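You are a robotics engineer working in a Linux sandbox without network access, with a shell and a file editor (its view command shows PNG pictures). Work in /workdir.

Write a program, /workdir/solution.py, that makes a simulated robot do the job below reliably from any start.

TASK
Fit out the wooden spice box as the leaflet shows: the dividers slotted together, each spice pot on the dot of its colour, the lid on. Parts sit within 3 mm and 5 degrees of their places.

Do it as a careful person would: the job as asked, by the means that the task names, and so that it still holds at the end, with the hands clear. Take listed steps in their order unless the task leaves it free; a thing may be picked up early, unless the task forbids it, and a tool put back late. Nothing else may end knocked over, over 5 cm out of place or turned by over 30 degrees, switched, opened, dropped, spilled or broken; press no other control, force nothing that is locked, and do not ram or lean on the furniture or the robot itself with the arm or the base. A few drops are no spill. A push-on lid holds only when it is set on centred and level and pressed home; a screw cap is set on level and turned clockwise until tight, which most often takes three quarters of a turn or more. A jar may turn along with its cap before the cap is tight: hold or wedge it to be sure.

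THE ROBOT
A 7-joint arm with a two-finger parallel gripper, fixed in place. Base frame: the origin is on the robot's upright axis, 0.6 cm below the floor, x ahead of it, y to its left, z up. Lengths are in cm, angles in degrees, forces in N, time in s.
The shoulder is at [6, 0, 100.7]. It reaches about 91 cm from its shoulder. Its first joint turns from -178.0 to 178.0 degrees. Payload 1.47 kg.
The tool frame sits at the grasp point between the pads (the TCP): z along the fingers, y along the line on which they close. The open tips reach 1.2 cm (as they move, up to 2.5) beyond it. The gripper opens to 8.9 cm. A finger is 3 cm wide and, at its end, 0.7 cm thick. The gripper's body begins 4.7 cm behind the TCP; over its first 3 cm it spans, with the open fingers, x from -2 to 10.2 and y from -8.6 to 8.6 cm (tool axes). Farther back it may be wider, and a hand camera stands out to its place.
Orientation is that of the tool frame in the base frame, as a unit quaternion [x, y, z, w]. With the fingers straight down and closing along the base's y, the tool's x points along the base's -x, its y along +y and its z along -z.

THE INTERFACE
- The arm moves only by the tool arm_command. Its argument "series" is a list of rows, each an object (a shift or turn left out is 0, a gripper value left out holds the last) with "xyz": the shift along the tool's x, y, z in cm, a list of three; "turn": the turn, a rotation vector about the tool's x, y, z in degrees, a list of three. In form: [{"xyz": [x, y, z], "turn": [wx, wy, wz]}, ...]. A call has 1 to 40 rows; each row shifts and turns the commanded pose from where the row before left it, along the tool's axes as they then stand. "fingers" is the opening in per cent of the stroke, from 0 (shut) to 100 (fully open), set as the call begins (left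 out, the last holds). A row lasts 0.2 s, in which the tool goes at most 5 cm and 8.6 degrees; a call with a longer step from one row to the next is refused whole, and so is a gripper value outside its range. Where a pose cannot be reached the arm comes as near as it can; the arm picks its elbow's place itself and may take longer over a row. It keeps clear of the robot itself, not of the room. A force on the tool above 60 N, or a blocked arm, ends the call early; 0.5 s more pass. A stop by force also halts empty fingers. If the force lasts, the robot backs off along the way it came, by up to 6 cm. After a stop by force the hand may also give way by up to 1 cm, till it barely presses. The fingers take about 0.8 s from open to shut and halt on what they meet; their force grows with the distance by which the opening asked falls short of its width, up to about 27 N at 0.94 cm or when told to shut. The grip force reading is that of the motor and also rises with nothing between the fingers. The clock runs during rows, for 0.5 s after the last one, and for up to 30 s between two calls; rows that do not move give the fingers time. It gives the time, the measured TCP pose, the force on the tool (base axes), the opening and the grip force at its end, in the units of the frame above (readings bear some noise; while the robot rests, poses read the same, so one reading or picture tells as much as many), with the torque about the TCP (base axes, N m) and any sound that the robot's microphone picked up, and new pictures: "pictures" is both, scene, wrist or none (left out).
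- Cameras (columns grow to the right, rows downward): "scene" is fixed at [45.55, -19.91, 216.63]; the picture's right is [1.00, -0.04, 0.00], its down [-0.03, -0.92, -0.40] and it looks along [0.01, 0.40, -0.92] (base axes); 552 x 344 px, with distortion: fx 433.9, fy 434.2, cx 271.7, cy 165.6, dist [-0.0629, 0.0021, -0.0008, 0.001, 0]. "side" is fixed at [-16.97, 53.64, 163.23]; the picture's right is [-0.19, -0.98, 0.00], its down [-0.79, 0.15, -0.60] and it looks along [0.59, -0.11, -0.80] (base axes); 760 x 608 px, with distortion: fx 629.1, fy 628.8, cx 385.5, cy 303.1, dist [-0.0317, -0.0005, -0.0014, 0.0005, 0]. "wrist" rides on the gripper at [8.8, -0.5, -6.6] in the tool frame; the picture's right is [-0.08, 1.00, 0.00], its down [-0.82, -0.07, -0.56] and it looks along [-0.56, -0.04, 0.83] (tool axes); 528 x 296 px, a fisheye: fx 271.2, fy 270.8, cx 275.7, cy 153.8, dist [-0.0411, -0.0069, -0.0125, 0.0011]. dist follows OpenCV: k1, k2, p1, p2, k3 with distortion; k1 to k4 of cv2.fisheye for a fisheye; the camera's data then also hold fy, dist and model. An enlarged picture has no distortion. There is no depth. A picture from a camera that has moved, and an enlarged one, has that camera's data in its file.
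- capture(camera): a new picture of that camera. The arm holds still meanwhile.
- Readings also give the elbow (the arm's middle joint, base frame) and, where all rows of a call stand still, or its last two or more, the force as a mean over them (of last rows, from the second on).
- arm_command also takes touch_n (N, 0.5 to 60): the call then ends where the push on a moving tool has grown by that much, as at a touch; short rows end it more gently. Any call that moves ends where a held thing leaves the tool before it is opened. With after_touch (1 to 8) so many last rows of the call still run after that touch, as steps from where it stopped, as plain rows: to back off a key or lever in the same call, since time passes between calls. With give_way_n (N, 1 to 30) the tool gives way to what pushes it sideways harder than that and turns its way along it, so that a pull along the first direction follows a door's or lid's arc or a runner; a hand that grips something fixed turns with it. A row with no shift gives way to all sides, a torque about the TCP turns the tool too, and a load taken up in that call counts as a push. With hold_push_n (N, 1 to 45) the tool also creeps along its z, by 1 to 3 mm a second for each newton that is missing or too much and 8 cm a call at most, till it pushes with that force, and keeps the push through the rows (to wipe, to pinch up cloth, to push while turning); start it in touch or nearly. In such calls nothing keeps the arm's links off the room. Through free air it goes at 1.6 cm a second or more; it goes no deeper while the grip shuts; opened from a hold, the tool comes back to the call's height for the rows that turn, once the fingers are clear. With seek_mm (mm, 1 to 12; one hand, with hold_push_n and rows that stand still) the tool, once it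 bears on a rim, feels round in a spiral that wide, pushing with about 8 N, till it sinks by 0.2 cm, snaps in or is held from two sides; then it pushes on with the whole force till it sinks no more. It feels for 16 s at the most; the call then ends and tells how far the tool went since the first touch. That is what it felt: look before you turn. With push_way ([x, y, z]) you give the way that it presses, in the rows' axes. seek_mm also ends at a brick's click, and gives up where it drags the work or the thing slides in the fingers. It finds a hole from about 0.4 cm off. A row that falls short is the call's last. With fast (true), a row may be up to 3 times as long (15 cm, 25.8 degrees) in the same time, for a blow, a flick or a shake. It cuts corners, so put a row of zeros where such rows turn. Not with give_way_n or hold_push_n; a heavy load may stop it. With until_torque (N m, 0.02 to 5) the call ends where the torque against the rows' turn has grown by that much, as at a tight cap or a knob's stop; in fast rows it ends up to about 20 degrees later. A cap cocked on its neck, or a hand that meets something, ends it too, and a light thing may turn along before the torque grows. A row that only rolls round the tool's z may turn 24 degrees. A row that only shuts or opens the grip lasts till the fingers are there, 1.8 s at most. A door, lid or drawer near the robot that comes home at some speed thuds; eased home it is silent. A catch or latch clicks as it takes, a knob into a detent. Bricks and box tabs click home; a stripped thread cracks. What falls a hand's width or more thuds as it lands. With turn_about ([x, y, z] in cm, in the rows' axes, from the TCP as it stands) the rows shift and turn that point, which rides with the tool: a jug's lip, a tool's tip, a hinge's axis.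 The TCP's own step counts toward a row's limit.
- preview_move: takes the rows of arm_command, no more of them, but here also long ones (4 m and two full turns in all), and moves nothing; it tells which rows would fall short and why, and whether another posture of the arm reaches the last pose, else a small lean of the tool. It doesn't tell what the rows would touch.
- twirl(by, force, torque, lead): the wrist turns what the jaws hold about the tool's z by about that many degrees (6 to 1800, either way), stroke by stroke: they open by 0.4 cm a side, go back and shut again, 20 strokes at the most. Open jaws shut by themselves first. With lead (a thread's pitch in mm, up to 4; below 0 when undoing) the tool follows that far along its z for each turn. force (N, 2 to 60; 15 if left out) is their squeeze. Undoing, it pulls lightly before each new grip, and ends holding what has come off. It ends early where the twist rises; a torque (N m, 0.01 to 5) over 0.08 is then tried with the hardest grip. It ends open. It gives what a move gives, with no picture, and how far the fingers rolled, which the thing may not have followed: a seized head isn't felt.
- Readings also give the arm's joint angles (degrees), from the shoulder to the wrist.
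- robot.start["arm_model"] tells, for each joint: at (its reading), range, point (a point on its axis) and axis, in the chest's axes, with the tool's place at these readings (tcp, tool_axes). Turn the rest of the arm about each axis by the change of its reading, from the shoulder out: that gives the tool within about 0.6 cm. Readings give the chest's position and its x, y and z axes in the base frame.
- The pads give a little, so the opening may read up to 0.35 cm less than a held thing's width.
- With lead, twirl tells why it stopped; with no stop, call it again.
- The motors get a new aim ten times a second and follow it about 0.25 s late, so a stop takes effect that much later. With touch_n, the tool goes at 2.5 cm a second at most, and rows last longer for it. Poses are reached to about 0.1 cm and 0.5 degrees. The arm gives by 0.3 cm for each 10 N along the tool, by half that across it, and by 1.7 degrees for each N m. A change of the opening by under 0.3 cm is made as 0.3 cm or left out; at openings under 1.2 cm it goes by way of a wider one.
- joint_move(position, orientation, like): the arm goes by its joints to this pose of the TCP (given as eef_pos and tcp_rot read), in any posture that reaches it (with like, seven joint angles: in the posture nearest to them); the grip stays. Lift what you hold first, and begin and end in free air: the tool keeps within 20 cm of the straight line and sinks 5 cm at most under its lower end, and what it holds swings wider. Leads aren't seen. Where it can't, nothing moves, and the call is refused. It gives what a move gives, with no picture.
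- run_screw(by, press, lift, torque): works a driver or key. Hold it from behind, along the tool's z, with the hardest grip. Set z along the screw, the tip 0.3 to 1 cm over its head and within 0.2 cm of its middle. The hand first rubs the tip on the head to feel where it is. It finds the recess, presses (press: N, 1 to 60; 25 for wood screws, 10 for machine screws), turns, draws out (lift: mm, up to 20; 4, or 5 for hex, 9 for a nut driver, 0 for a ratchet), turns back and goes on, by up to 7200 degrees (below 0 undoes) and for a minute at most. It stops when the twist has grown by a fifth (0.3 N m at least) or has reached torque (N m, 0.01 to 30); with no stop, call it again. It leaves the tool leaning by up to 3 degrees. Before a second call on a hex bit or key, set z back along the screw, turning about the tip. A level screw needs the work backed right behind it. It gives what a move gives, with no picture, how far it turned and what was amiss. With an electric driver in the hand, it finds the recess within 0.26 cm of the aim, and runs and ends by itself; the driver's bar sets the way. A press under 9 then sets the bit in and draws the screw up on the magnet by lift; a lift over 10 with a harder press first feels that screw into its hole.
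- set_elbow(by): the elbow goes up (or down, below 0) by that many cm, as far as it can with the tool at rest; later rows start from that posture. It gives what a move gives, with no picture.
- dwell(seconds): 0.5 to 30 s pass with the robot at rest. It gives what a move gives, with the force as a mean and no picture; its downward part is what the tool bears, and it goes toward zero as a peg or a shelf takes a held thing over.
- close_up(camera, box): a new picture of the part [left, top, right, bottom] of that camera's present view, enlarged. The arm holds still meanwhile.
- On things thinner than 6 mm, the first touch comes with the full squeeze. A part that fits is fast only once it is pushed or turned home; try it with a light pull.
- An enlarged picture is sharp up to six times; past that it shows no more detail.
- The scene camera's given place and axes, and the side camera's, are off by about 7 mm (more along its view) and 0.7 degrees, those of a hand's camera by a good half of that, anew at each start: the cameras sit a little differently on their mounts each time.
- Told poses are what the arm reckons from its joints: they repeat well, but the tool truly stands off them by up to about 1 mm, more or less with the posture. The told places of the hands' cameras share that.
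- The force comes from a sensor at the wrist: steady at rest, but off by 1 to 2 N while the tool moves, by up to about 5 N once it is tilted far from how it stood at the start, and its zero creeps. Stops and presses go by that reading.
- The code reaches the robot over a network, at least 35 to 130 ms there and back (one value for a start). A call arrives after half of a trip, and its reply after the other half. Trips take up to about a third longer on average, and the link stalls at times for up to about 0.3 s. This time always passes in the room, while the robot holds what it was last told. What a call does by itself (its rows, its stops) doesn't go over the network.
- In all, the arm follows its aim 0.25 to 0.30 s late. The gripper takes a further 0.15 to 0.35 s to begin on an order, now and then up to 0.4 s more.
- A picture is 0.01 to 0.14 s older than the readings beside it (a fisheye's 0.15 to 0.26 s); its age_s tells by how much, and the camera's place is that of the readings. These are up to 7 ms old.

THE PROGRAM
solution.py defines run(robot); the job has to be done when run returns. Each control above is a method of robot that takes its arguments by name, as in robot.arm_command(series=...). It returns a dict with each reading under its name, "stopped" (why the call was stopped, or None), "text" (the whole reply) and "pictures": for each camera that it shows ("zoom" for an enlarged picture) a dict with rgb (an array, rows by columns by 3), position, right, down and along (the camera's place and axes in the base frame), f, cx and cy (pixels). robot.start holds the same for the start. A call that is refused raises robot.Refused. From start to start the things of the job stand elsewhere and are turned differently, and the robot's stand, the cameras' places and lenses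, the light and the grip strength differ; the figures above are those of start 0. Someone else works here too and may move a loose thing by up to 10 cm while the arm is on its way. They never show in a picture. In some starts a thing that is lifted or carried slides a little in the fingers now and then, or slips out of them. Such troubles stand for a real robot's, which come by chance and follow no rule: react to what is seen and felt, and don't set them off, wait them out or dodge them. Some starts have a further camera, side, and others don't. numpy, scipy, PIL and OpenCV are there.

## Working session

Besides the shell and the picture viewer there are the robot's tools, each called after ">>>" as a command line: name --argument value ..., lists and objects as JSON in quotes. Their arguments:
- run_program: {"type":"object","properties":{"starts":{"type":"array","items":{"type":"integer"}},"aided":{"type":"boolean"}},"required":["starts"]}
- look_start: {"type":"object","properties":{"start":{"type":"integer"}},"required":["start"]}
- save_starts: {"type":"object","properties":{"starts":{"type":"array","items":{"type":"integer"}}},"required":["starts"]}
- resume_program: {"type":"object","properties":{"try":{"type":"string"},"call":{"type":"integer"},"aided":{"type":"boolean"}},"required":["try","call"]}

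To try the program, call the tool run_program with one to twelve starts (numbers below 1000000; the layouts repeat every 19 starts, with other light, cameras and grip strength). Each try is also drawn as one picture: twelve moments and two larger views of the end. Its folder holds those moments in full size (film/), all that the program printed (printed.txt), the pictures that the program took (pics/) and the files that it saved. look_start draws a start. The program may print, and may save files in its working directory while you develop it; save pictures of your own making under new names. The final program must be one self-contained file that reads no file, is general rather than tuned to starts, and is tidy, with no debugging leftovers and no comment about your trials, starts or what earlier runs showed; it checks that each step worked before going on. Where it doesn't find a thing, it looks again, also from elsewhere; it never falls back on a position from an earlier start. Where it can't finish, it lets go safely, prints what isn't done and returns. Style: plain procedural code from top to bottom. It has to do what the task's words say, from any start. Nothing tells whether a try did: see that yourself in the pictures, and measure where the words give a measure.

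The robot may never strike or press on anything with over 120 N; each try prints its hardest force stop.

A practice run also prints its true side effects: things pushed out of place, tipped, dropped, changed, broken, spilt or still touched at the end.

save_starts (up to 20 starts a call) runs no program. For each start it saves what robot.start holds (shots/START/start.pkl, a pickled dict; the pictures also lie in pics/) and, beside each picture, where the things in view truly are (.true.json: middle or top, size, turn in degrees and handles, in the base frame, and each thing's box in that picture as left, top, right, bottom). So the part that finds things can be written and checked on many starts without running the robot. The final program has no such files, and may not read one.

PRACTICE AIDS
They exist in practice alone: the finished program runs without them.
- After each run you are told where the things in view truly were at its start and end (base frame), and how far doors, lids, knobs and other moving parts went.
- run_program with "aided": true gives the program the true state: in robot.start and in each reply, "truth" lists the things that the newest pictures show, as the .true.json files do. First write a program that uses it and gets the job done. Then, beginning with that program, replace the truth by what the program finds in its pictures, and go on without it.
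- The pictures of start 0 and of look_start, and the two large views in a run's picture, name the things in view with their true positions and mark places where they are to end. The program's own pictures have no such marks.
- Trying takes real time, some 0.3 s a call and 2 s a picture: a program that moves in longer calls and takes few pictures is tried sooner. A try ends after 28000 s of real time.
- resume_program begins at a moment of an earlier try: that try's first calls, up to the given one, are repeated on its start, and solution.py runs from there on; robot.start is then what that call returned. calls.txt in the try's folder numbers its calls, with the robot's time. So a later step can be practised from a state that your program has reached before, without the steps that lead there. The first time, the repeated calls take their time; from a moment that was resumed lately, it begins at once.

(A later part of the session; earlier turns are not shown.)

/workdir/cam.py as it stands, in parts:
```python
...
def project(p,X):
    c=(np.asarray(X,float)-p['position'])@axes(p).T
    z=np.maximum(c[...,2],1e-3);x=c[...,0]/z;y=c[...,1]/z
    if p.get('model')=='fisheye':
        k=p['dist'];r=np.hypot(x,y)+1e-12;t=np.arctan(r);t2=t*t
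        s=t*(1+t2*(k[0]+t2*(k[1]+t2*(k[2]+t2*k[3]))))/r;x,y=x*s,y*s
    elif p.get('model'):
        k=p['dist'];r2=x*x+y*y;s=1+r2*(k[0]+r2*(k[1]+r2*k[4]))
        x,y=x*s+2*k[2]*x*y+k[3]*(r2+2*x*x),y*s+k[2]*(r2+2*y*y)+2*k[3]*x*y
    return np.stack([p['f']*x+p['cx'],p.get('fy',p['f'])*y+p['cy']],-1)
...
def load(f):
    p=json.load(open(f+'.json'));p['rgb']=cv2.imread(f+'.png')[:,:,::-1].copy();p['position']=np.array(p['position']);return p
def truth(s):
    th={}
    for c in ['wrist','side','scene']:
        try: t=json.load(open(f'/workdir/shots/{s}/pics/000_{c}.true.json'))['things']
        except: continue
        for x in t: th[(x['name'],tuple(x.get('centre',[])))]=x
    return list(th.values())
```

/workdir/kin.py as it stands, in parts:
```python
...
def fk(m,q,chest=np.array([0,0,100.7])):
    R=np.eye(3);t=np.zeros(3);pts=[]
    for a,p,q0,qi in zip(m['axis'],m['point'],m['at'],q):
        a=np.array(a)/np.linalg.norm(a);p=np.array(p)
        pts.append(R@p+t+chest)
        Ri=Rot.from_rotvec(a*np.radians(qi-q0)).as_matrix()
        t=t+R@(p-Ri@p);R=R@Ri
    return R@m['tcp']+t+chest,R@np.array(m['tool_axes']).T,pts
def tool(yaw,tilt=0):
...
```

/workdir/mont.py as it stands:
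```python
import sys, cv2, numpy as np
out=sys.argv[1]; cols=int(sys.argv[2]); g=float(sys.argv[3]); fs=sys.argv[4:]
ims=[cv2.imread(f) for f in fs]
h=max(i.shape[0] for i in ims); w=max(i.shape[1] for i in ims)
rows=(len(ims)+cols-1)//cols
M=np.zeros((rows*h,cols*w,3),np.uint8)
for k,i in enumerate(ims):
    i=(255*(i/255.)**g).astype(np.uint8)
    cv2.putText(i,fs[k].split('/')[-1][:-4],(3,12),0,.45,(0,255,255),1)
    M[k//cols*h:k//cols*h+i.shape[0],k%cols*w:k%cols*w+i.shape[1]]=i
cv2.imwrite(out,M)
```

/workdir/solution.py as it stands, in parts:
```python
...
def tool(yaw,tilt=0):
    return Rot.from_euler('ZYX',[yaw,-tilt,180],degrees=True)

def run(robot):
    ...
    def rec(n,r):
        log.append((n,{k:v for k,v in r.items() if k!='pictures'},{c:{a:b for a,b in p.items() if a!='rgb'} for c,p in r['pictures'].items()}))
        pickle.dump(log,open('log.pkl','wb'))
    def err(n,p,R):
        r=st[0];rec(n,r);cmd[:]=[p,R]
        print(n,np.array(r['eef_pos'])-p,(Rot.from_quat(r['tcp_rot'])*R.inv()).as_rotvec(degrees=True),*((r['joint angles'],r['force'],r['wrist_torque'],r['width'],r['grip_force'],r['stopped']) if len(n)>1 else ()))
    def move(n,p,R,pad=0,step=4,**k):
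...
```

```bash
cd /workdir/runs/005_start0; grep -E '^[xys] ' printed.txt | tr -s ' ' | paste - - - -; grep -vE '^([xys] |chest|elbow|joint|time|eef|tcp|width|grip_|wrist_|force| *$)' printed.txt | tr -s ' '| cut -c1-200; cd pics; python3 /workdir/mont.py /workdir/pics/a.png 6 0.7 $(ls *zoom.png); python3 -c "
import cv2;i=cv2.imread('/workdir/pics/a.png');cv2.imwrite('/workdir/pics/a.png',cv2.resize(i,None,fx=.55,fy=.55,interpolation=cv2.INTER_AREA))"
```

```text
y [0. 0.07 0.02] [-0.2 -0.16 -0.05]	y [0. 0.07 0.01] [-0.2 -0.16 -0.15]	y [0. 0.06 0.01] [-0.2 -0.16 0.16]	y [0. 0.07 0.01] [-0.2 -0.16 0.06]
y [0. 0.07 0.01] [-0.2 -0.16 -0.04]	y [0. 0.07 0.01] [-0.2 -0.16 -0.14]	y [0. 0.07 0.01] [-0.2 -0.16 -0.24]	y [0. 0.06 0.02] [-0.2 -0.16 0.17]
y [0. 0.07 0.02] [-0.2 -0.16 0.27]	y [0. 0.07 0.02] [-0.2 -0.16 -0.19]	y [0. 0.07 0.02] [-0.2 -0.16 0.06]	y [0. 0.07 0.02] [-0.2 -0.16 0.16]
y [0. 0.07 0.02] [-0.2 -0.16 0.26]	y [0. 0.07 0.02] [-0.2 -0.16 0.36]	y [0. 0.07 0.02] [-0.2 -0.16 -0.15]	y [0. 0.07 0.02] [-0.2 -0.16 -0.05]
x [-0.04 0.07 0.02] [-0.2 -0.16 -0.05]	x [-0.01 0.01 0.01] [-0.2 -0.16 -0.05]	x [-0.05 0.01 0.02] [-0.2 -0.16 -0.05]	x [-0.09 0.02 0.02] [-0.2 -0.16 -0.05]
x [0. 0.02 0.02] [-0.2 -0.16 -0.05]	x [-0.04 0.02 0.03] [-0.2 -0.16 -0.05]	x [0. 0.02 0.03] [-0.2 -0.16 -0.05]	x [0.04 0.02 0.03] [-0.2 -0.16 -0.05]
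x [-0.02 0.03 0.02] [-0.2 -0.16 -0.05]	x [0.02 0.03 0.02] [-0.2 -0.16 -0.05]	x [0.06 0.03 0.02] [-0.2 -0.16 -0.05]	x [-0.02 0.05 0.01] [-0.2 -0.16 -0.05]
s [-0.02 0.01 0.01] [-0.2 -0.16 -0.05]	s [-0.02 -0.03 0.01] [-0.2 -0.16 -0.05]	s [-0.02 0.03 0.05] [-0.2 -0.16 -0.05]	s [-0.02 -0.02 0.04] [-0.2 -0.16 -0.05]
s [-0.02 -0.06 0.04] [-0.2 -0.16 -0.05]	s [0.02 0.01 0.04] [-0.2 -0.16 -0.05]	s [0.02 0.04 0.04] [-0.2 -0.16 -0.05]	s [ 0.01 -0.06 0.01] [-0.2 -0.16 -0.1 ]
s [0.02 0. 0.01] [-0.2 -0.16 -0.05]	s [-0.02 -0.06 0.03] [-0.2 -0.16 -0.1 ]	s [-0.02 -0.01 0.03] [-0.2 -0.16 -0.05]	s [-0.02 0.03 0.03] [-0.2 -0.16 -0.05]
jm [-0.01 -0.04 -0.01] [-0.11 0.11 0.11] [14.5, -14.8, -0.1, 118.7, -0.1, 76.2, 14.3] [0.0, 0.0, 0.2] [0.0, -0.01, 0.0] 8.89 0.0 None
jm [-0.01 -0.04 -0.01] [-0.05 -0.1 -0.1 ] [10.3, 18.6, -3.6, 104.4, 1.2, 56.9, 58.4] [-0.1, 0.0, 0.4] [-0.01, -0.01, 0.0] 8.89 0.1 None
hov [ 0.03 -0.04 -0.02] [-0.2 -0.16 -0.1 ] [7.7, 22.4, -4.5, 98.6, 1.9, 59.0, 54.6] [-0.2, 0.1, 0.1] [-0.01, -0.03, 0.0] 5.26 0.0 None
hov [ 0.01 0.06 -0.04] [-0.2 -0.16 -0.05] [9.8, 26.0, -3.7, 107.6, 2.0, 46.4, 57.1] [-0.1, 0.2, 0.1] [-0.04, -0.02, 0.02] 2.18 0.0 None
dn [-0.06 -0. -0.02] [-0.05 -0.1 -0.1 ] [9.6, 29.4, -3.5, 108.5, 2.4, 42.0, 56.8] [0.0, 0.2, 0.4] [-0.02, -0.01, 0.0] 2.18 0.1 None
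grip [-0.06 0.04 -0.02] [-0.2 -0.16 -0.1 ] [9.7, 29.4, -3.5, 108.5, 2.4, 42.0, 56.9] [0.0, 0.2, 0.5] [-0.02, 0.0, 0.0] 0.59 26.3 None
up [0.02 0.03 0. ] [-0.2 -0.16 -0.1 ] [9.9, 24.0, -3.9, 106.7, 1.9, 49.2, 57.1] [0.1, 0.2, 0.0] [-0.03, 0.01, 0.0] 0.59 26.3 None
box [-0.02 -0.01 0.03] [ 0.27 -0.24 0.01] [36.7, 41.7, 3.5, 78.8, -2.7, 59.2, 86.0] [0.0, 0.2, -0.1] [-0.03, -0.01, 0.0] 0.59 26.4 None
up [ 0. -0. 0.] [0.2 0.16 0.05] [10.3, 24.1, -4.5, 106.5, 2.6, 49.5, 56.5] [0.0, 0.1, 0.2] [-0.01, -0.02, 0.0] 0.59 26.6 None
dn [ 0.07 -0.03 0.27] [ 0.05 -0.15 0.05] [8.7, 29.6, -2.6, 108.2, 1.9, 42.1, 57.0] [-0.1, 0.2, 0.5] [-0.05, -0.04, 0.01] 0.59 26.6 stopped in row 20: the force on the tool changed by as much as was as
stopped in row 20: the force on the tool changed by as much as was asked; the commanded pose now lies on the row's line, as far along as the tool got
open [-0.1 0. 0.01] [0. 0. 0.] [8.7, 29.4, -2.6, 108.5, 1.9, 42.0, 57.0] [0.1, 0.2, 0.4] [-0.03, 0.01, 0.01] 2.18 0.0 None
up [-0.1 0.01 0.05] [-0.1 0.05 0.05] [9.1, 19.2, -3.1, 103.0, 1.2, 57.8, 57.5] [-0.1, 0.3, 0.3] [-0.05, -0.01, 0.0] 2.18 0.1 None
hov [-0.04 -0.01 0.04] [-0.1 0.05 0.05] [8.2, 27.9, -3.2, 90.1, 1.7, 62.1, 56.5] [-0.2, 0.3, 0.2] [-0.05, -0.04, 0.0] 5.26 0.1 None
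hov [-0.11 0.04 -0.04] [-0.1 0.05 0.05] [10.4, 30.9, -2.6, 99.6, 1.8, 49.7, 59.0] [-0.2, 0.2, 0.3] [-0.02, -0.04, 0.0] 2.18 0.0 None
dn [-0.08 0.01 -0.05] [0.05 0.1 0.05] [10.3, 34.3, -2.5, 100.3, 2.0, 45.5, 58.8] [0.1, 0.3, 0.2] [-0.05, 0.0, 0.0] 2.18 0.0 None
grip [-0.08 -0. -0.06] [0.05 0.1 0.05] [10.3, 34.3, -2.6, 100.4, 2.0, 45.5, 58.8] [0.0, 0.2, 0.4] [-0.04, 0.0, -0.01] 0.59 26.6 None
up [-0.05 -0.01 -0.01] [-0.1 0.05 0.05] [10.6, 29.2, -2.9, 98.6, 1.8, 52.3, 58.9] [-0.1, 0.3, 0.1] [-0.05, 0.0, 0.0] 0.59 25.8 None
box [-0.06 0.05 0. ] [-0.12 0.3 -0.14] [36.9, 42.3, 3.4, 77.5, -2.5, 60.5, 86.1] [0.0, 0.3, -0.1] [-0.06, 0.0, 0.01] 0.59 26.3 None
up [-0.15 0.02 0.03] [ 0.05 0.1 -0.1 ] [11.3, 29.1, -3.8, 98.7, 2.3, 52.4, 58.8] [0.1, 0.2, -0.1] [-0.05, 0.02, 0.0] 0.59 25.7 None
dn [-0.04 0.12 0.88] [ 0.15 0.31 -0.1 ] [11.1, 33.8, -3.5, 99.9, 2.9, 46.6, 58.4] [-0.1, 0.4, 1.4] [0.11, 0.07, -0.01] 0.59 26.4 stopped in row 19: the force on the tool changed by as much as was aske
stopped in row 19: the force on the tool changed by as much as was asked; the commanded pose now lies on the row's line, as far along as the tool got
open [-0.02 -0.12 -0.03] [-0. -0. -0.1] [11.0, 33.8, -3.5, 99.9, 3.0, 46.6, 58.3] [-0.2, 0.3, 0.2] [-0.05, -0.03, 0.01] 2.18 0.1 None
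up [-0.08 -0.11 -0.02] [-0.36 -0.21 -0.21] [11.7, 24.7, -4.3, 95.1, 1.7, 60.1, 59.1] [-0.2, 0.3, 0.3] [-0.05, -0.03, 0.0] 2.18 0.1 None
jm [0.13 0.01 0.01] [-0.1 -0.05 0.05] [66.2, 12.6, 1.9, 106.7, -0.6, 60.7, 18.4] [0.0, 0.1, 0.2] [-0.03, 0.01, 0.0] 2.18 0.1 None
hov [-0.02 0.05 -0.03] [-0.21 -0.1 0.05] [66.0, 15.3, 2.3, 110.0, -0.9, 54.8, 18.7] [-0.1, 0.3, 0.1] [-0.03, 0.0, 0.0] 6.44 0.1 None
dn [ 0.02 -0.05 -0.02] [-0.26 0.01 -0.1 ] [65.5, 23.4, 2.7, 114.5, -1.7, 42.4, 19.3] [-0.1, 0.2, 0.2] [-0.04, -0.01, 0.01] 6.44 0.0 None
grip [ 0.02 -0.01 0.05] [-0.21 -0.1 -0.1 ] [65.6, 23.4, 2.6, 114.4, -1.7, 42.4, 19.3] [-0.2, 0.3, 0.3] [-0.05, -0.03, 0.01] 4.88 26.1 None
up [ 0. -0.03 0.01] [-0.21 -0.1 0.05] [65.0, 17.6, 3.3, 112.1, -1.4, 50.5, 19.1] [-0.3, 0.3, -0.6] [-0.05, -0.03, -0.01] 4.88 26.4 None
box [0.01 0.03 0.03] [0. 0. 0.18] [44.2, 33.4, -5.5, 88.7, 3.5, 58.0, -7.4] [-0.1, 0.3, -0.5] [-0.05, -0.02, 0.0] 4.88 27.0 None
dn [0.04 0.03 0.55] [0. 0. 0.18] [43.8, 37.4, -4.9, 90.9, 3.7, 51.9, -7.5] [-0.1, 0.4, 0.7] [-0.09, -0.03, 0.01] 4.88 26.7 stopped in row 19: the force on the tool changed by as much as was asked; the
stopped in row 19: the force on the tool changed by as much as was asked; the commanded pose now lies on the row's line, as far along as the tool got
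open [0. 0. 0.] [-0.11 -0.04 0. ] [43.8, 37.4, -4.9, 90.9, 3.7, 51.9, -7.5] [-0.1, 0.4, 0.2] [-0.06, -0.02, 0.01] 5.5 0.1 None
up [-0.03 -0.1 0.01] [-0.11 -0.04 0.18] [43.4, 29.8, -4.7, 84.3, 2.5, 66.0, -6.8] [0.0, 0.2, 0.0] [-0.02, 0.0, 0.0] 5.5 0.2 None
jm [ 0. -0.01 -0.07] [0.01 0.38 0.07] [35.7, 37.5, -24.5, 77.7, 26.4, 34.3, -17.2] [-0.1, 0.5, -0.5] [-0.05, -0.03, -0.09] 5.5 0.1 None
hov [-0.02 -0.02 0. ] [0.05 0.13 0.08] [29.4, 58.4, -18.3, 62.3, 28.8, 27.8, -17.3] [-0.1, 0.4, -0.4] [-0.04, -0.02, -0.09] 4.49 0.0 None
dn [0. 0.02 0.04] [0.05 0.13 0.08] [27.9, 63.3, -16.2, 60.5, 29.3, 24.2, -18.3] [-0.1, 0.6, -0.3] [-0.07, -0.02, -0.09] 4.49 0.0 None
grip [-0.01 0.01 0.06] [-0.06 0.11 0.05] [28.0, 63.3, -16.3, 60.6, 29.3, 24.2, -18.3] [-0.1, -0.5, -0.4] [0.1, 0.03, 0.17] 2.81 26.8 None
up [-0.07 0.01 0.04] [0.03 0.27 0.07] [28.7, 56.8, -18.3, 60.9, 27.0, 30.6, -16.0] [-0.2, 0.5, -5.5] [-0.06, -0.01, -0.1] 2.81 27.0 None
box [-0.05 -0.07 0.03] [0.04 0.1 0.15] [101.2, 33.8, -59.0, 121.2, 21.6, 13.5, 24.5] [-0.2, 0.6, -5.7] [-0.09, 0.0, -0.1] 2.81 26.6 None
dn [-0.06 -0.01 0.7 ] [0.05 0.06 0.16] [94.3, 37.6, -50.2, 121.5, 24.4, 7.1, 24.1] [0.0, 0.2, -4.2] [0.06, -0.04, -0.12] 2.81 27.1 stopped in row 19: the force on the tool changed by as much as was as
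stopped in row 19: the force on the tool changed by as much as was asked; the commanded pose now lies on the row's line, as far along as the tool got
open [ 0. -0.05 0.02] [ 0.04 -0.11 -0.11] [94.3, 37.5, -50.1, 121.7, 24.3, 7.0, 24.0] [0.1, 0.4, -0.6] [-0.04, -0.01, -0.09] 4.41 0.1 None
up [-0.01 -0.05 0.02] [0. 0. 0.] [117.2, 25.4, -79.7, 113.8, 10.6, 31.5, 28.0] [0.0, 0.5, -0.6] [-0.04, 0.0, -0.09] 4.41 0.1 None
```

View /workdir/pics/a.png

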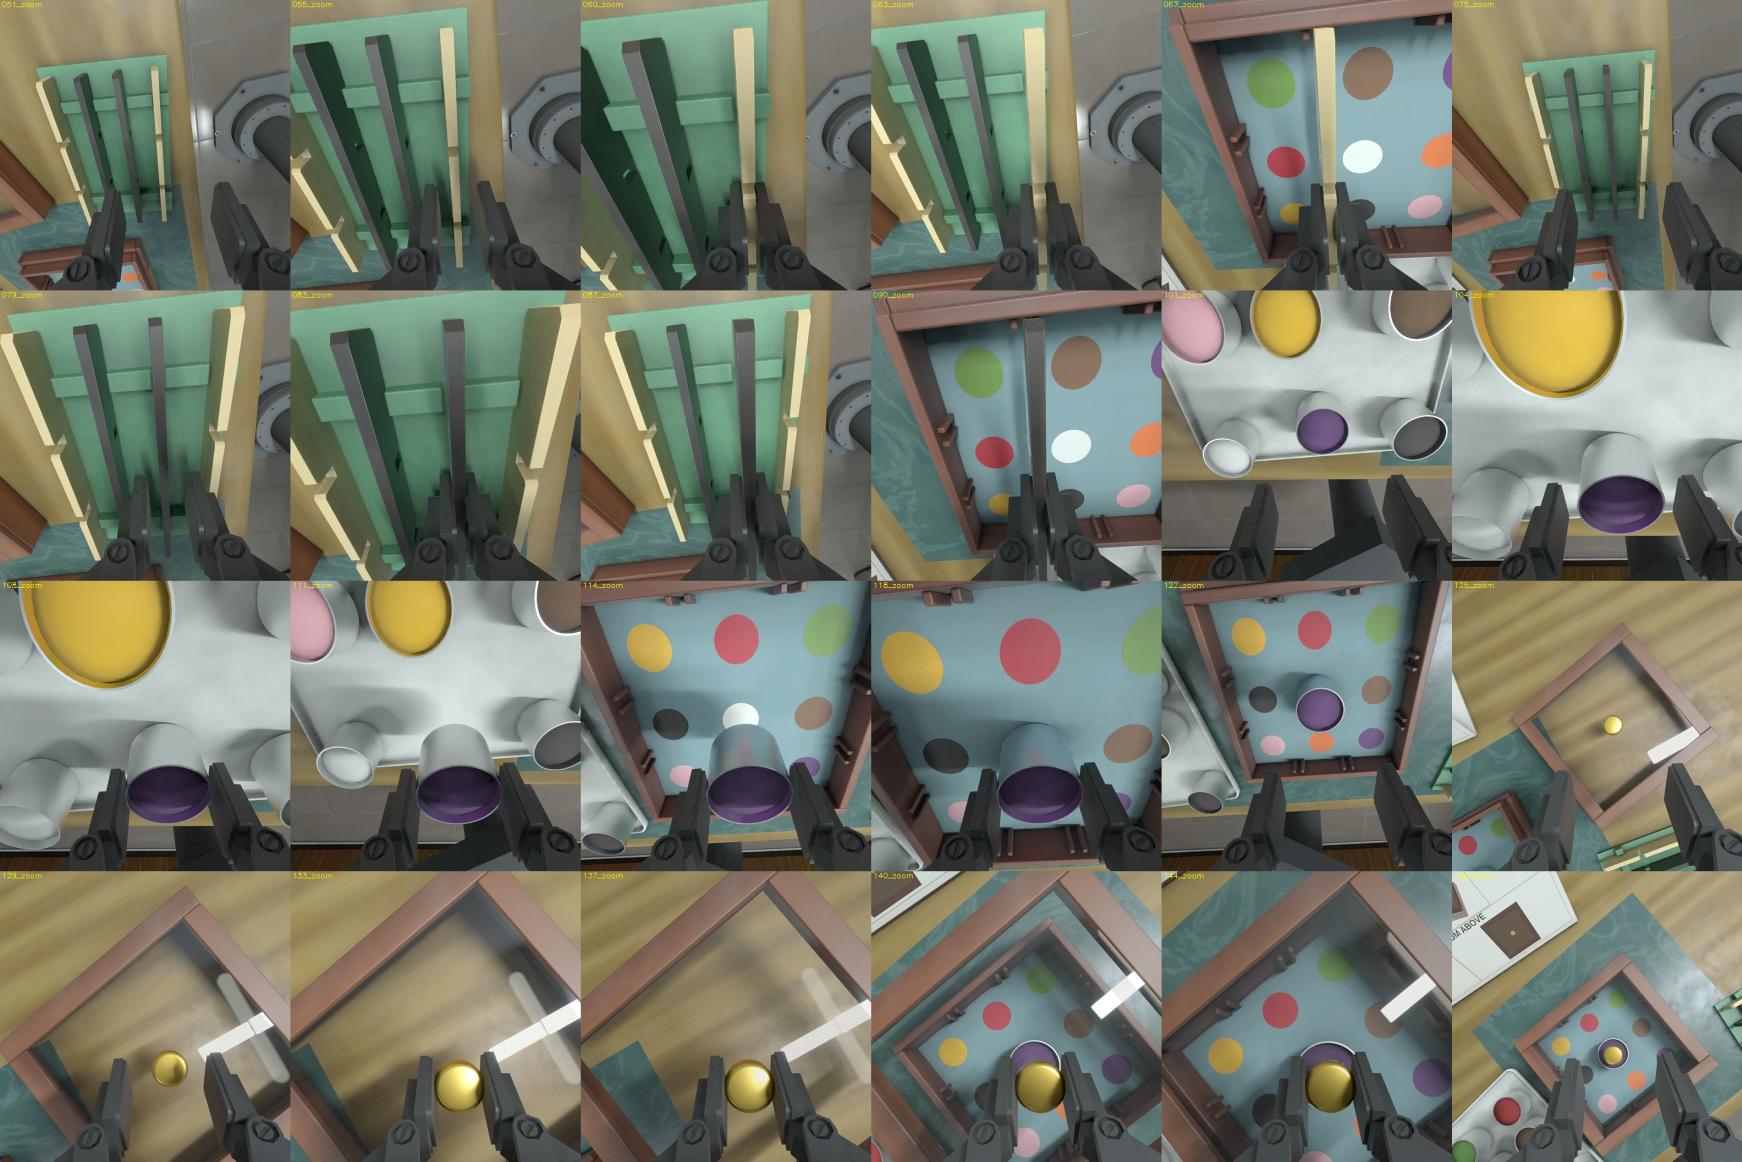

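```bash
cd /workdir
mkdir -p src; cat > src/10_base.py <<'E'
"""Fits out the spice box: pale dividers, dark dividers, nine pots, lid.

Lengths are in cm and angles in degrees. A pose is a 4 x 4 matrix in the base frame.
The box's frame lies in the middle of its floor, with y pointing away from the label.
The frame of a divider, a pot or the lid lies in the middle of its top.
"""
from types import SimpleNamespace

import cv2
import numpy as np
from numpy.linalg import inv, norm
from scipy.ndimage import gaussian_filter1d, maximum_filter
from scipy.optimize import least_squares, linear_sum_assignment
from scipy.spatial.transform import Rotation

# The kit. Heights in the box count from its floor.
FLOOR, PITCH, DOT_RADIUS = 0.8, 6.7, 1.7
WALL_IN, WALL_OUT, WALL_TOP = 9.75, 10.5, 3.2
BOX_HALF, LEDGE_TOP = 11.35, 1.2
DIVIDER_HALF, DIVIDER_THICK, DIVIDER_HIGH = 9.65, 0.6, 3.0
POT_RADIUS, POT_MOUTH, POT_HIGH, TRAY_FLOOR = 2.45, 2.33, 4.4, 0.4
LID_WINDOW, LID_HIGH, KNOB_RADIUS, KNOB_HIGH = 9.3, 4.1, 1.4, 2.4

# The dots in the leaflet's order, from the back row to the front, with their rough colours.
SPICES = {
    "yellow": (190, 150, 40), "red": (160, 50, 55), "green": (85, 135, 65),
    "black": (45, 48, 50), "white": (205, 210, 205), "brown": (110, 85, 68),
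    "pink": (180, 140, 155), "orange": (200, 105, 55), "purple": (90, 60, 120),
}
COLOURS = {
    "floor": (95, 135, 145), "wood": (95, 62, 55), "rest": (75, 130, 95),
    "pale": (200, 180, 130), "dark": (55, 55, 58),
}

UP = np.array([0.0, 0.0, 1.0])
SHUT, OPEN = 0.0, 8.9
LEAST_TURN, LEAST_SHIFT = 1.3, 0.3  # the arm rounds smaller rows off


# ---------------------------------------------------------------- geometry

def pose(xyz=(0, 0, 0), turn=(0, 0, 0)):
    matrix = np.eye(4)
    matrix[:3, :3] = cv2.Rodrigues(np.radians(np.array(turn, float)))[0]
    matrix[:3, 3] = xyz
    return matrix


def level(xyz, yaw=0.0):
    return pose(xyz, (0, 0, yaw))


def hand(xyz, yaw, lean=0.0):
    """Fingers down, the camera on the side that yaw points to; lean swings the tips that way."""
    return level(xyz, yaw) @ pose(turn=(0, -lean, 0)) @ pose(turn=(180, 0, 0))


def raised(matrix, height):
    return pose(UP * height) @ matrix


def place(matrix):
    return matrix[:3, 3].copy()


def turn_of(matrix):
    return Rotation.from_matrix(matrix[:3, :3]).as_rotvec(degrees=True)


def bearing(vector):
    return np.degrees(np.arctan2(vector[1], vector[0]))


def yaw_of(matrix):
    return bearing(matrix[:3, 0])


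def tilt_of(matrix):
    return np.degrees(np.arccos(np.clip(matrix[2, 2], -1, 1)))


def wrap(angle, period=360.0):
    return (angle + period / 2) % period - period / 2


def apart(first, second):
    """Distance between two poses, seen from above."""
    return norm(first[:2, 3] - second[:2, 3])


def moved(matrix, points):
    return np.asarray(points, float) @ matrix[:3, :3].T + matrix[:3, 3]


def ring(count):
    angles = np.arange(count) * 2 * np.pi / count
    return np.c_[np.cos(angles), np.sin(angles), np.zeros(count)]


def block(xs, ys, zs):
    return np.array([(x, y, z) for x in xs for y in ys for z in zs], float)


def drum(radius, low, high):
    return np.vstack([ring(16) * radius + UP * low, ring(16) * radius + UP * high])


def dot_of(colour):
    row, column = divmod(list(SPICES).index(colour), 3)
    return np.array([column - 1, 1 - row, 0]) * PITCH


# ---------------------------------------------------------------- the arm

def note(job, reply):
    """Keeps the readings of a reply and tells whether the call ran to its end."""
    job.tool = pose(reply["eef_pos"], Rotation.from_quat(reply["tcp_rot"]).as_rotvec(degrees=True))
    job.readings = reply
    return not reply["stopped"] and "out of reach" not in reply["text"]


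def tip_reach(width):
    """How far the finger tips stand beyond the TCP; the fingers swing on links."""
    return np.sqrt(5.5 ** 2 - (width / 2 - 0.9) ** 2) - 3.0


def outward(job, xyz):
    return bearing(xyz - job.shoulder)


def in_reach(job, goal, spare=1.2):
    points = np.array(job.model["point"])
    stretch = norm(points[3] - points[1]) + norm(points[5] - points[3])
    wrist = np.array(job.model["tool_axes"]) @ (points[5] - job.model["tcp"])
    shoulder = moved(inv(goal), job.shoulder)
    needed = np.hypot(norm(shoulder[:2]) - norm(wrist[:2]), shoulder[2] - wrist[2])
    return 17 < needed < stretch - spare


def posture(job, goal):
    """Joint angles for a pose with the elbow up and the wrist unflipped."""
    model = job.model
    heading = outward(job, place(goal))
    angles = np.array([heading, 20, 0, 100, 0, 55, wrap(heading - yaw_of(goal))])
    for _ in range(60):
        chain, axes, points = job.chest, [], []
        for axis, point, change in zip(np.array(model["axis"]), np.array(model["point"]), angles - model["at"]):
            axes.append(chain[:3, :3] @ axis)
            points.append(moved(chain, point))
            chain = chain @ pose(point, axis * change) @ pose(-point)
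        tcp = moved(chain, model["tcp"])
        twist = goal[:3, :3] @ model["tool_axes"] @ chain[:3, :3].T
        miss = np.r_[place(goal) - tcp, 20 * np.radians(turn_of(twist))]
        slope = np.hstack([np.cross(axes, tcp - points), 20 * np.array(axes)]).T
        step = np.linalg.solve(slope.T @ slope + np.diag([4, 4, 60, 4, 12, 4, 4]), slope.T @ miss)
        angles = angles + np.clip(np.degrees(step), -10, 10)
    return np.clip(angles, *np.array(model["range"]).T)


def follow(job, path, **options):
    """Sends a list of poses as rows."""
    steps = [inv(before) @ after for before, after in zip([job.tool] + path, path)]
    rows = [{"xyz": place(step).tolist(), "turn": turn_of(step).tolist()} for step in steps]
    return all(note(job, job.robot.arm_command(series=rows[first:first + 40], **options))
               for first in range(0, len(rows), 40))


def line(job, start, goal, stride):
    """Poses along a straight line; the hand turns the way round that its last joint allows."""
    swing = wrap(yaw_of(goal) - yaw_of(start))
    heading = [outward(job, place(end)) for end in (start, goal)]
    roll = wrap(yaw_of(start) - heading[0]) + swing - wrap(heading[1] - heading[0])
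    swing += wrap(roll) - roll
    rest = turn_of(inv(start) @ level((0, 0, 0), -swing) @ goal)
    shift = place(goal) - place(start)
    count = int(max(norm(shift) / stride, (abs(swing) + norm(rest)) / 7)) + 1
    turning = min(count, int(max(abs(swing), norm(rest)) / LEAST_TURN))
    path = []
    for index in range(1, count + 1):
        part = min(1, index / turning) if turning else 0
        path.append(level((0, 0, 0), swing * part) @ start @ pose(turn=rest * part))
        path[-1][:3, 3] = place(start) + shift * index / count
    return path


def glide(job, goal, stride=3.5):
    """Moves straight through free air and ends with a row that is long enough to be exact."""
    near = level(place(goal) + UP * LEAST_SHIFT, LEAST_TURN) @ pose(-place(goal)) @ goal
    return follow(job, line(job, job.tool, raised(goal, LEAST_SHIFT), stride) + [near, goal, goal, goal])


def shift_by(job, shift, stride=2.0, **options):
    """Moves without turning."""
    count = max(1, int(norm(shift) / stride))
    return follow(job, [pose(np.array(shift) * (index + 1) / count) @ job.tool for index in range(count)], **options)


def rise_to(job, height):
    if height > job.tool[2, 3] + LEAST_SHIFT:
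        shift_by(job, UP * (height - job.tool[2, 3]), 1.5)


def feel_down(job, height, force, stride=LEAST_SHIFT):
    """Lowers the TCP to a height; tells whether it got there without touching anything."""
    return shift_by(job, UP * (height - job.tool[2, 3]), stride, touch_n=force)


def travel(job, goal):
    """Takes the empty hand over the top of the work to a pose in free air."""
    clear = job.table + 15
    rise_to(job, clear)
    above = raised(goal, max(0, clear - goal[2, 3]))
    like = posture(job, above)
    strayed = np.abs(posture(job, job.tool) - job.readings["joint angles"]).max() > 35
    if strayed or not glide(job, above, 4.5):
        rise_to(job, clear + 8)
        high = raised(goal, max(0, clear + 8 - goal[2, 3]))
        try:
            note(job, job.robot.joint_move(position=place(high).tolist(), like=like.tolist(),
                                           orientation=Rotation.from_matrix(high[:3, :3]).as_quat().tolist()))
        except job.robot.Refused:
            return False
        return glide(job, goal)
    return goal[2, 3] >= clear or glide(job, goal)


def set_fingers(job, width):
    """Opens or shuts the fingers and gives the width at which they stop."""
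    note(job, job.robot.arm_command(series=[{}] * 3, fingers=float(np.clip(100 * width / OPEN, 0, 100))))
    return job.readings["width"]


def least_lean(job, poses_for, leans=range(0, 66, 3)):
    """The first lean of the hand at which all of the poses for it are in reach."""
    for spare in (1.2, 0.4):
        for lean in leans:
            if all(in_reach(job, goal, spare) for goal in poses_for(lean)):
                return lean
    return None

E
cat > src/20_see.py <<'E'

# ---------------------------------------------------------------- pictures

def told_camera(picture):
    left, _, right = np.linalg.svd(np.array([picture["right"], picture["down"], picture["along"]]).T)
    camera = pose(picture["position"])
    camera[:3, :3] = left @ right
    return camera


def close_up(job, camera, box):
    picture = job.robot.close_up(camera=camera, box=[int(side) for side in box])["pictures"]["zoom"]
    return SimpleNamespace(rgb=np.float32(picture["rgb"]), camera=told_camera(picture), f=picture["f"],
                           middle=np.array([picture["cx"], picture["cy"]]), fingers=[])


def look(job, spread=32.0):
    """An undistorted picture from the hand camera, spread degrees to either side."""
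    lens = job.robot.start["pictures"]["wrist"]
    height, width = lens["rgb"].shape[:2]
    side = lens["f"] * np.radians(spread)
    middle = lens["cy"] + lens["f"] * np.radians(29 - tilt_of(job.mount))
    view = close_up(job, "wrist", [max(0, lens["cx"] - side), max(0, 2 * middle - height),
                                   min(width, lens["cx"] + side), min(height, 2 * middle)])
    job.tool = view.tool = view.camera @ inv(job.mount)
    view.camera = view.camera @ job.camera_error
    gap = job.readings["width"] / 2
    tip = tip_reach(2 * gap)
    for sign in (-1, 1):
        finger = block((-1.7, 1.7), (sign * (gap - 0.05), sign * (gap + 1.3)), (tip + 0.2, tip - 5))
        knuckle = block((-2.0, 2.0), (sign * gap, sign * (gap + 4.5)), (tip - 4, tip - 7))
        view.fingers += [moved(view.tool, finger), moved(view.tool, knuckle)]
    return view


def viewpoint(job, target, yaw, lean, distance):
    """The hand's pose that puts a point in the middle of its picture, clear of the fingers."""
    goal = hand((0, 0, 0), yaw, lean)
    ahead = place(job.mount @ job.camera_error) + distance * pose(turn=(0, -24, 0))[:3, 2]
    goal[:3, 3] = target - goal[:3, :3] @ ahead
    return goal


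def look_at(job, target, distance=32.0, turn=0.0, lean=15, spread=32.0):
    """Looks at a point from above; None where the arm cannot get there."""
    yaw = outward(job, target) + turn
    lean = least_lean(job, lambda lean: [viewpoint(job, target, yaw, lean, distance)],
                      [*range(lean, 66, 3), *range(lean, -20, -3)])
    if lean is None or not travel(job, viewpoint(job, target, yaw, lean, distance)):
        return None
    return look(job, spread)


def pixels(view, points):
    local = (points - view.camera[:3, 3]) @ view.camera[:3, :3]
    return view.f * local[..., :2] / np.maximum(local[..., 2:], 0.3) + view.middle


def colours_at(view, points):
    spots = np.float32(pixels(view, points))
    found = cv2.remap(view.rgb, spots.reshape(len(spots), -1, 2), None, cv2.INTER_LINEAR,
                      borderMode=cv2.BORDER_REPLICATE)
    return found.reshape(points.shape)


def in_sight(view, points, solids=()):
    """Which points lie in the picture and clear of the fingers and of some convex solids."""
    height, width = view.rgb.shape[:2]
    clear = np.zeros((height, width), np.uint8)
    clear[4:-4, 4:-4] = 1
    for solid in [*view.fingers, *solids]:
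        cv2.fillConvexPoly(clear, cv2.convexHull(np.int32(pixels(view, solid))), 0)
    spots = np.clip(pixels(view, points), 0, [width - 1, height - 1]).astype(int)
    return clear[spots[..., 1], spots[..., 0]] > 0


def shade(rgb):
    """Colours on a scale on which the light only adds a constant."""
    return np.log(np.float32(rgb) + 12)


def grid(half_x, half_y, fineness):
    xs, ys = (np.arange(-round(half * fineness), round(half * fineness) + 1) / fineness for half in (half_x, half_y))
    return np.meshgrid(xs, ys)


def plan(view, frame, half, fineness):
    """The picture laid out on the xy plane of a frame: colours and the points that they belong to."""
    x, y = grid(half, half, fineness)
    points = moved(frame, np.dstack([x, y, 0 * x]))
    blur = 0.4 * view.f / norm(place(frame) - place(view.camera)) / fineness
    soft = SimpleNamespace(**{**vars(view), "rgb": cv2.GaussianBlur(view.rgb, (0, 0), blur)})
    return colours_at(soft, points), points


def search(view, middle, radius, yaws, pattern, fineness, feature=shade, count=1):
    """The best matches (score, pose) of a level pattern within a radius of a point."""
    half = radius + norm(pattern.shape[:2]) / fineness / 2
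    image, _ = plan(view, level(middle), half, fineness)
    centre, span = len(image) // 2, round(radius * fineness)
    rows, columns = pattern.shape[0] // 2 + span, pattern.shape[1] // 2 + span
    x, y = grid(radius, radius, fineness)
    matches = []
    for yaw in yaws:
        turned = cv2.warpAffine(image, cv2.getRotationMatrix2D((centre, centre), float(yaw), 1), image.shape[:2],
                                borderMode=cv2.BORDER_REPLICATE)
        part = turned[centre - rows:centre + rows + 1, centre - columns:centre + columns + 1]
        scores = cv2.matchTemplate(feature(part), np.float32(pattern), cv2.TM_CCOEFF_NORMED)
        scores[np.hypot(x, y) > radius] = -1
        for _ in range(count):
            best = np.unravel_index(scores.argmax(), scores.shape)
            matches.append((scores[best], level(middle, yaw) @ pose((x[best], y[best], 0))))
            scores[np.hypot((x - x[best]) / 6, y - y[best]) < 2] = -1
    kept = []
    for score, match in sorted(matches, key=lambda entry: -entry[0]):
        if len(kept) < count and all(norm(place(inv(other) @ match) / (6, 1, 1)) > 2 for _, other in kept):
            kept.append((score, match))
    return kept


def edge(points, across, along, change=(0, 0, 0)):
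    """Edge points of a model: place, way out of the face, way along the edge, expected change of colour."""
    return np.stack(np.broadcast_arrays(np.array(points, float), across, along, change), axis=1)


def circle_edge(middle, radius, count, change=(0, 0, 0)):
    spokes = ring(count)
    return edge(middle + radius * spokes, spokes, np.cross(UP, spokes) * 0.08, change)


def trace(view, frame, edges, reach):
    """Finds a model's edges within reach of their places: pixels, normals in the picture, contrast."""
    points = moved(frame, edges[:, 0])
    across, along = edges[:, 1] @ frame[:3, :3].T, edges[:, 2] @ frame[:3, :3].T
    steps = np.linspace(-1.25 * reach, 1.25 * reach, 61)
    samples = points[:, None] + steps[:, None] * across[:, None]
    profile = np.mean([colours_at(view, samples + part * along[:, None]) for part in np.linspace(-1, 1, 7)], axis=0)
    per_step = np.median(norm(pixels(view, samples[:, 31]) - pixels(view, samples[:, 30]), axis=1))
    blur = max(1.2, 0.6 / per_step)
    slope = gaussian_filter1d(profile, blur, axis=1, order=1, mode="nearest") * blur * 2.5
    size = norm(edges[:, 3], axis=1, keepdims=True)
    signed = np.einsum("nsc,nc->ns", slope, edges[:, 3] / np.maximum(size, 1e-9))
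    strength = np.where(size > 0, signed, norm(slope, axis=2))
    before, here, after = strength[:, 5:-7], strength[:, 6:-6], strength[:, 7:-5]
    peaks = np.where((here >= before) & (here > after), np.maximum(here, 0), 0)
    pick = np.arange(len(points)), np.argmax(peaks >= 0.5 * peaks.max(axis=1, keepdims=True), axis=1)
    bend = np.maximum(2 * here[pick] - before[pick] - after[pick], 1e-6)
    offset = steps[6 + pick[1]] + np.clip((after[pick] - before[pick]) / bend, -1, 1) / 2 * (steps[1] - steps[0])
    tangent = pixels(view, points + along) - pixels(view, points - along)
    normal = tangent[:, ::-1] * (1, -1) / np.maximum(norm(tangent, axis=1, keepdims=True), 1e-9)
    return pixels(view, points + offset[:, None] * across), normal, peaks[pick]


def fit(view, guess, model, freedom, reaches=(0.6, 0.3, 0.15)):
    """Fits a model's edges to a picture.

    model(frame) gives the edges in sight. freedom tells how far the guess may be off along and about
    each of its axes. Gives the pose and the share of the edges that lie where it puts them.
    """
    freedom = np.array(freedom, float)
    free = np.flatnonzero(freedom)

    def posed(values):
        change = np.zeros(6)
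        change[free] = values * freedom[free]
        return guess @ pose(change[:3], change[3:])

    def misses(values):
        return np.sum((pixels(view, moved(posed(values), edges[:, 0])) - spots) * normals, axis=1)[contrast > 3]

    values, share = np.zeros(len(free)), 0.0
    for reach in reaches:
        edges = model(posed(values))
        if len(edges) < 10:
            return guess, 0.0
        spots, normals, contrast = trace(view, posed(values), edges, reach)
        per_cm = view.f / np.median(norm(moved(posed(values), edges[:, 0]) - place(view.camera), axis=1))
        values = least_squares(lambda values: np.r_[misses(values), values], values, loss="cauchy",
                               f_scale=max(0.5, 0.2 * reach * per_cm)).x
        share = np.sum(np.abs(misses(values)) < max(1.0, 0.06 * per_cm)) / len(edges)
    return posed(values), share

E
cat > src/30_box.py <<'E'

# ---------------------------------------------------------------- the box

def divider_solid(frame):
    return moved(frame, block((-DIVIDER_HALF, DIVIDER_HALF), (-0.55, 0.55), (0.1, -DIVIDER_HIGH)))


def pot_solid(frame):
    return moved(frame, drum(POT_RADIUS + 0.3, -POT_HIGH, 0.1))


def contents(job, box):
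    """The solids of all that has been put into the box."""
    return [(pot_solid if name in SPICES else divider_solid)(box @ seat) for name, seat in job.fitted.items()]


def dot_edges(view, box, solids):
    edges = np.vstack([circle_edge(dot_of(colour), DOT_RADIUS, 32, np.subtract(COLOURS["floor"], rgb))
                       for colour, rgb in SPICES.items()])
    wall = block((WALL_IN - 0.2, WALL_OUT), (-WALL_OUT, WALL_OUT), (0, WALL_TOP))
    walls = [moved(box @ level((0, 0, 0), yaw), wall) for yaw in (0, 90, 180, 270)]
    return edges[in_sight(view, moved(box, edges[:, 0]), [*solids, *walls])]


def wall_edges(view, box, solids):
    """The outline of the wooden walls against the floor and against the surroundings."""
    edges = []
    for yaw in (0, 90, 180, 270):
        side = level((0, 0, 0), yaw)
        eye = moved(inv(box @ side), place(view.camera))
        inner = (WALL_IN, 0 if eye[0] < WALL_IN else WALL_TOP)
        outer = max([(WALL_OUT, WALL_TOP), (BOX_HALF, LEDGE_TOP), (BOX_HALF, -FLOOR)],
                    key=lambda corner: (corner[0] - eye[0]) / (eye[2] - corner[1]))
        cells = np.add.outer((-PITCH, 0, PITCH), np.linspace(-1.8, 1.8, 5)).ravel()
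        for (x, z), ys, sign in ((inner, cells, -1), (outer, np.linspace(-9.5, 9.5, 20), 1)):
            edges.append(edge(moved(side, block([x], ys, [z])), sign * side[:3, 0], 0.3 * side[:3, 1], (-1, 0.8, 0.4)))
    edges = np.vstack(edges)
    return edges[in_sight(view, moved(box, edges[:, 0]), solids)]


def spot_empty_box(view):
    """Looks for the nine dots anywhere in a picture, at any height at which a table may be."""
    x, y = grid(WALL_OUT, WALL_OUT, 2)
    pattern = np.where((np.maximum(abs(x), abs(y)) < WALL_IN)[..., None], COLOURS["floor"], COLOURS["wood"])
    for colour, rgb in SPICES.items():
        pattern[np.hypot(x - dot_of(colour)[0], y - dot_of(colour)[1]) < DOT_RADIUS] = rgb
    eye, along = place(view.camera), view.camera[:3, 2]
    matches = []
    for height in (66, 72, 78, 84):
        distance = (eye[2] - height) / max(-along[2], 0.5)
        matches += search(view, np.r_[(eye + along * distance)[:2], height], min(75, 0.6 * distance),
                          range(0, 360, 10), tinted(cv2.GaussianBlur(np.float32(pattern), (0, 0), 0.8)), 2, tinted)
    score, box = max(matches, key=lambda entry: entry[0])
    box, share = fit(view, box, lambda frame: dot_edges(view, frame, []), (9, 9, 15, 0, 0, 15), (1.2, 0.9, 0.6, 0.5))
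    return box if score > 0.4 and share > 0.6 else None


def tinted(rgb):
    """Like shade, but with more weight on hue than on brightness."""
    shades = shade(rgb)
    return shades - 0.75 * shades.mean(axis=-1, keepdims=True)


def find_box(job):
    """Finds the box with the fixed cameras or the hand's, moving the arm aside in between."""
    start = job.robot.start["pictures"]
    heading = outward(job, place(job.tool))
    high = max(job.tool[2, 3], job.shoulder[2] + 14)
    rise_to(job, high)
    for swing in (0, 45, -45, -90, 90):
        goal = hand(moved(level(job.shoulder, heading + swing), (36, 0, high - job.shoulder[2])), heading + swing, 40)
        try:
            note(job, job.robot.joint_move(position=place(goal).tolist(), like=posture(job, goal).tolist(),
                                           orientation=Rotation.from_matrix(goal[:3, :3]).as_quat().tolist()))
        except job.robot.Refused:
            continue
        set_fingers(job, OPEN)
        for camera in sorted(start):
            height, width = start[camera]["rgb"].shape[:2]
            box = spot_empty_box(look(job, 45) if camera == "wrist" else close_up(job, camera, (0, 0, width, height)))
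            if box is not None:
                job.box, job.table = box, box[2, 3] - FLOOR
                if calibrate(job):
                    return True
                rise_to(job, high)
    return False


def calibrate(job):
    """Works out the box's pose and how the hand camera truly sits, from the dots seen from several sides."""
    sightings = []
    for distance, turn, lean in ((36, 0, 15), (28, -80, 0), (30, -60, 30), (21, 0, 0), (30, 60, 30), (28, 80, 0)):
        view = look_at(job, place(job.box), distance, turn, lean)
        if view is None:
            continue
        box, share = fit(view, job.box, lambda frame: dot_edges(view, frame, []), (3, 3, 3, 2, 2, 5), (1.2, 0.6, 0.3, 0.2))
        if share < 0.8:
            box, sightings = spot_empty_box(view), []
            if box is None:
                return False
            box, share = fit(view, box, lambda frame: dot_edges(view, frame, []), (3, 3, 3, 2, 2, 5))
        job.box, job.table = level(place(box), yaw_of(box)), box[2, 3] - FLOOR
        sightings.append((view, box))
    if len(sightings) < 4:
        return False
    dots = np.array([dot_of(colour) for colour in SPICES])

    def misses(values):
        error, box = pose(values[:3], values[3:6]), job.box @ level(values[6:9], values[9])
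        return np.concatenate([values[:6] / 2] + [
            (pixels(view, moved(view.camera @ inv(view.camera @ error) @ box, dots))
             - pixels(view, moved(seen, dots))).ravel() for view, seen in sightings])

    result = least_squares(misses, np.zeros(10), loss="soft_l1")
    if result.fun.std() > 1.5:
        return False
    job.camera_error = job.camera_error @ pose(result.x[:3], result.x[3:6])
    job.box = job.box @ level(result.x[6:9], result.x[9])
    job.table = job.box[2, 3] - FLOOR
    print("cal", result.x, result.fun.std(), place(job.box), yaw_of(job.box))  # DEV
    return True

E
cat > src/80_begin.py <<'E'

# ---------------------------------------------------------------- the job

def begin(robot):
    """Everything that the steps share: the arm's state and what is known of the things so far."""
    start = robot.start
    job = SimpleNamespace(robot=robot, model=start["arm_model"], chest=pose(start["chest position"]),
                          camera_error=np.eye(4), box=None, table=None, fitted={}, seen={})
    note(job, start)
    job.chest[:3, :3] = np.array(start["chest axes"]).T
    job.shoulder = moved(job.chest, job.model["point"][1])
    job.mount = inv(job.tool) @ told_camera(start["pictures"]["wrist"])
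    return job

E
cat > build.sh <<'E'
#!/bin/bash
cd /workdir
if [ -z "$1" ]; then cat src/[0-9]*.py | grep -v '# DEV' > solution.py; else cat src/[0-9]*.py dev/hook.py "$@" > solution.py; fi
cat src/[0-9]*.py > lib.py
python3 -m py_compile solution.py
E
chmod +x build.sh; mkdir -p dev; cat > dev/hook.py <<'E'

import pickle, traceback, builtins
np.set_printoptions(precision=2, suppress=True, linewidth=200)
class Rec:
    def __init__(s, r):
        s.r = r; s.start = r.start; s.Refused = r.Refused; s.n = 0
        s.f = open('log.pkl', 'wb'); s.put('start', {}, r.start)
    def put(s, name, k, r):
        d = dict(r); d['pictures'] = {c: {a: b for a, b in p.items() if a != 'rgb'} for c, p in r.get('pictures', {}).items()}
        pickle.dump((name, k, d), s.f); s.f.flush()
    def __getattr__(s, name):
        def call(**k):
            s.n += 1
            try: r = getattr(s.r, name)(**k)
            except s.Refused as e:
                s.put(name, k, {'refused': str(e)}); print('REFUSED', name, e); raise
            s.put(name, k, r)
            odd = [l for l in r['text'].split('\n') if name != 'close_up' and not l.startswith(('time', 'eef', 'tcp', 'force', 'wrist_t', 'width', 'grip_f', 'joint', 'elbow', 'chest')) and 'as much as was asked' not in l]
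            if odd: print('  !!', odd)
            return r
        return call
_rec = [None]; _out = [None]
def print(*a):
    if _out[0] is None: _out[0] = open('out.txt', 'w')
    builtins.print(f'[{_rec[0].n}]', *[round(float(x), 3) if isinstance(x, (float, np.floating)) else x for x in a], file=_out[0], flush=True)
def _wrap(fn):
    def go(robot):
        _rec[0] = Rec(robot)
        try: fn(_rec[0])
        except Exception:
            print(traceback.format_exc()); builtins.print('CRASH')
    return go
E
cat > dev/survey.py <<'E'

def _survey(robot):
    job = begin(robot)
    print(find_box(job))
    for n, xy, d in (('rest', (28, -12), 32), ('lid', (29, 10), 36), ('tray', (-30, -3), 34)):
        v = look_at(job, moved(job.box, (*xy, 3)), d); print(n, v is not None, job.readings['joint angles'])
        pickle.dump((v, job.box, job.table), open(n + '.pkl', 'wb'))
    v = look_at(job, place(job.box), 32)
    pickle.dump((v, job.box, job.table), open('box.pkl', 'wb'))
    for i in range(3):
        g = job.tool @ pose(np.random.randn(3) * .05, np.random.randn(3) * .2); glide(job, g); look(job); e = inv(g) @ job.tool; print(place(e), turn_of(e))
run = _wrap(_survey)
E
./build.sh dev/survey.py; python3 - <<'E'
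from lib import *
import cam, time, pickle
for s in (0,6,8,9):
    d=pickle.load(open(f'shots/{s}/start.pkl','rb'));p=d['pictures']['scene']
    v=SimpleNamespace(rgb=np.float32(p['rgb']),camera=told_camera(p),f=p['f'],middle=np.array([p['cx'],p['cy']]),fingers=[])
    t=time.time();b=spot_empty_box(v);print(s,time.time()-t,None if b is None else (place(b),yaw_of(b)),cam.truth(s)[0]['centre'])
job=begin(SimpleNamespace(start=d))
for g in (hand((60,20,80),-50),hand((88,20,80),10,40),hand((50,0,80),20,45),hand((35,0,95),0,15)): print(posture(job,g).round(),in_reach(job,g))
E
```

```text
0 3.0258052349090576 (array([53.87581677, 39.69264478, 73.50435553]), np.float64(-44.50550188186582)) [53.1, 39.1, 76.6]
6 2.6282286643981934 (array([56.60641914, 21.24482099, 74.35362217]), np.float64(-48.90796509554493)) [55.3, 21.9, 76.9]
8 2.7189414501190186 (array([62.42442563, 25.33926661, 73.93581022]), np.float64(-48.273890133958815)) [63.5, 24.6, 75.6]
9 2.493950843811035 (array([ 46.919037  , -31.73909467,  73.94539684]), np.float64(-94.93242329572958)) [47.5, -31.9, 76.8]
[ 20.  32.   0. 102.   0.  46.  70.] True
[14. 71. -1. 50. -6. 19.  9.] True
[   7.    6.   -8.  147.  134.   23. -152.] True
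[  0. -50.   0. 164.  -0.  51.   0.] True
```

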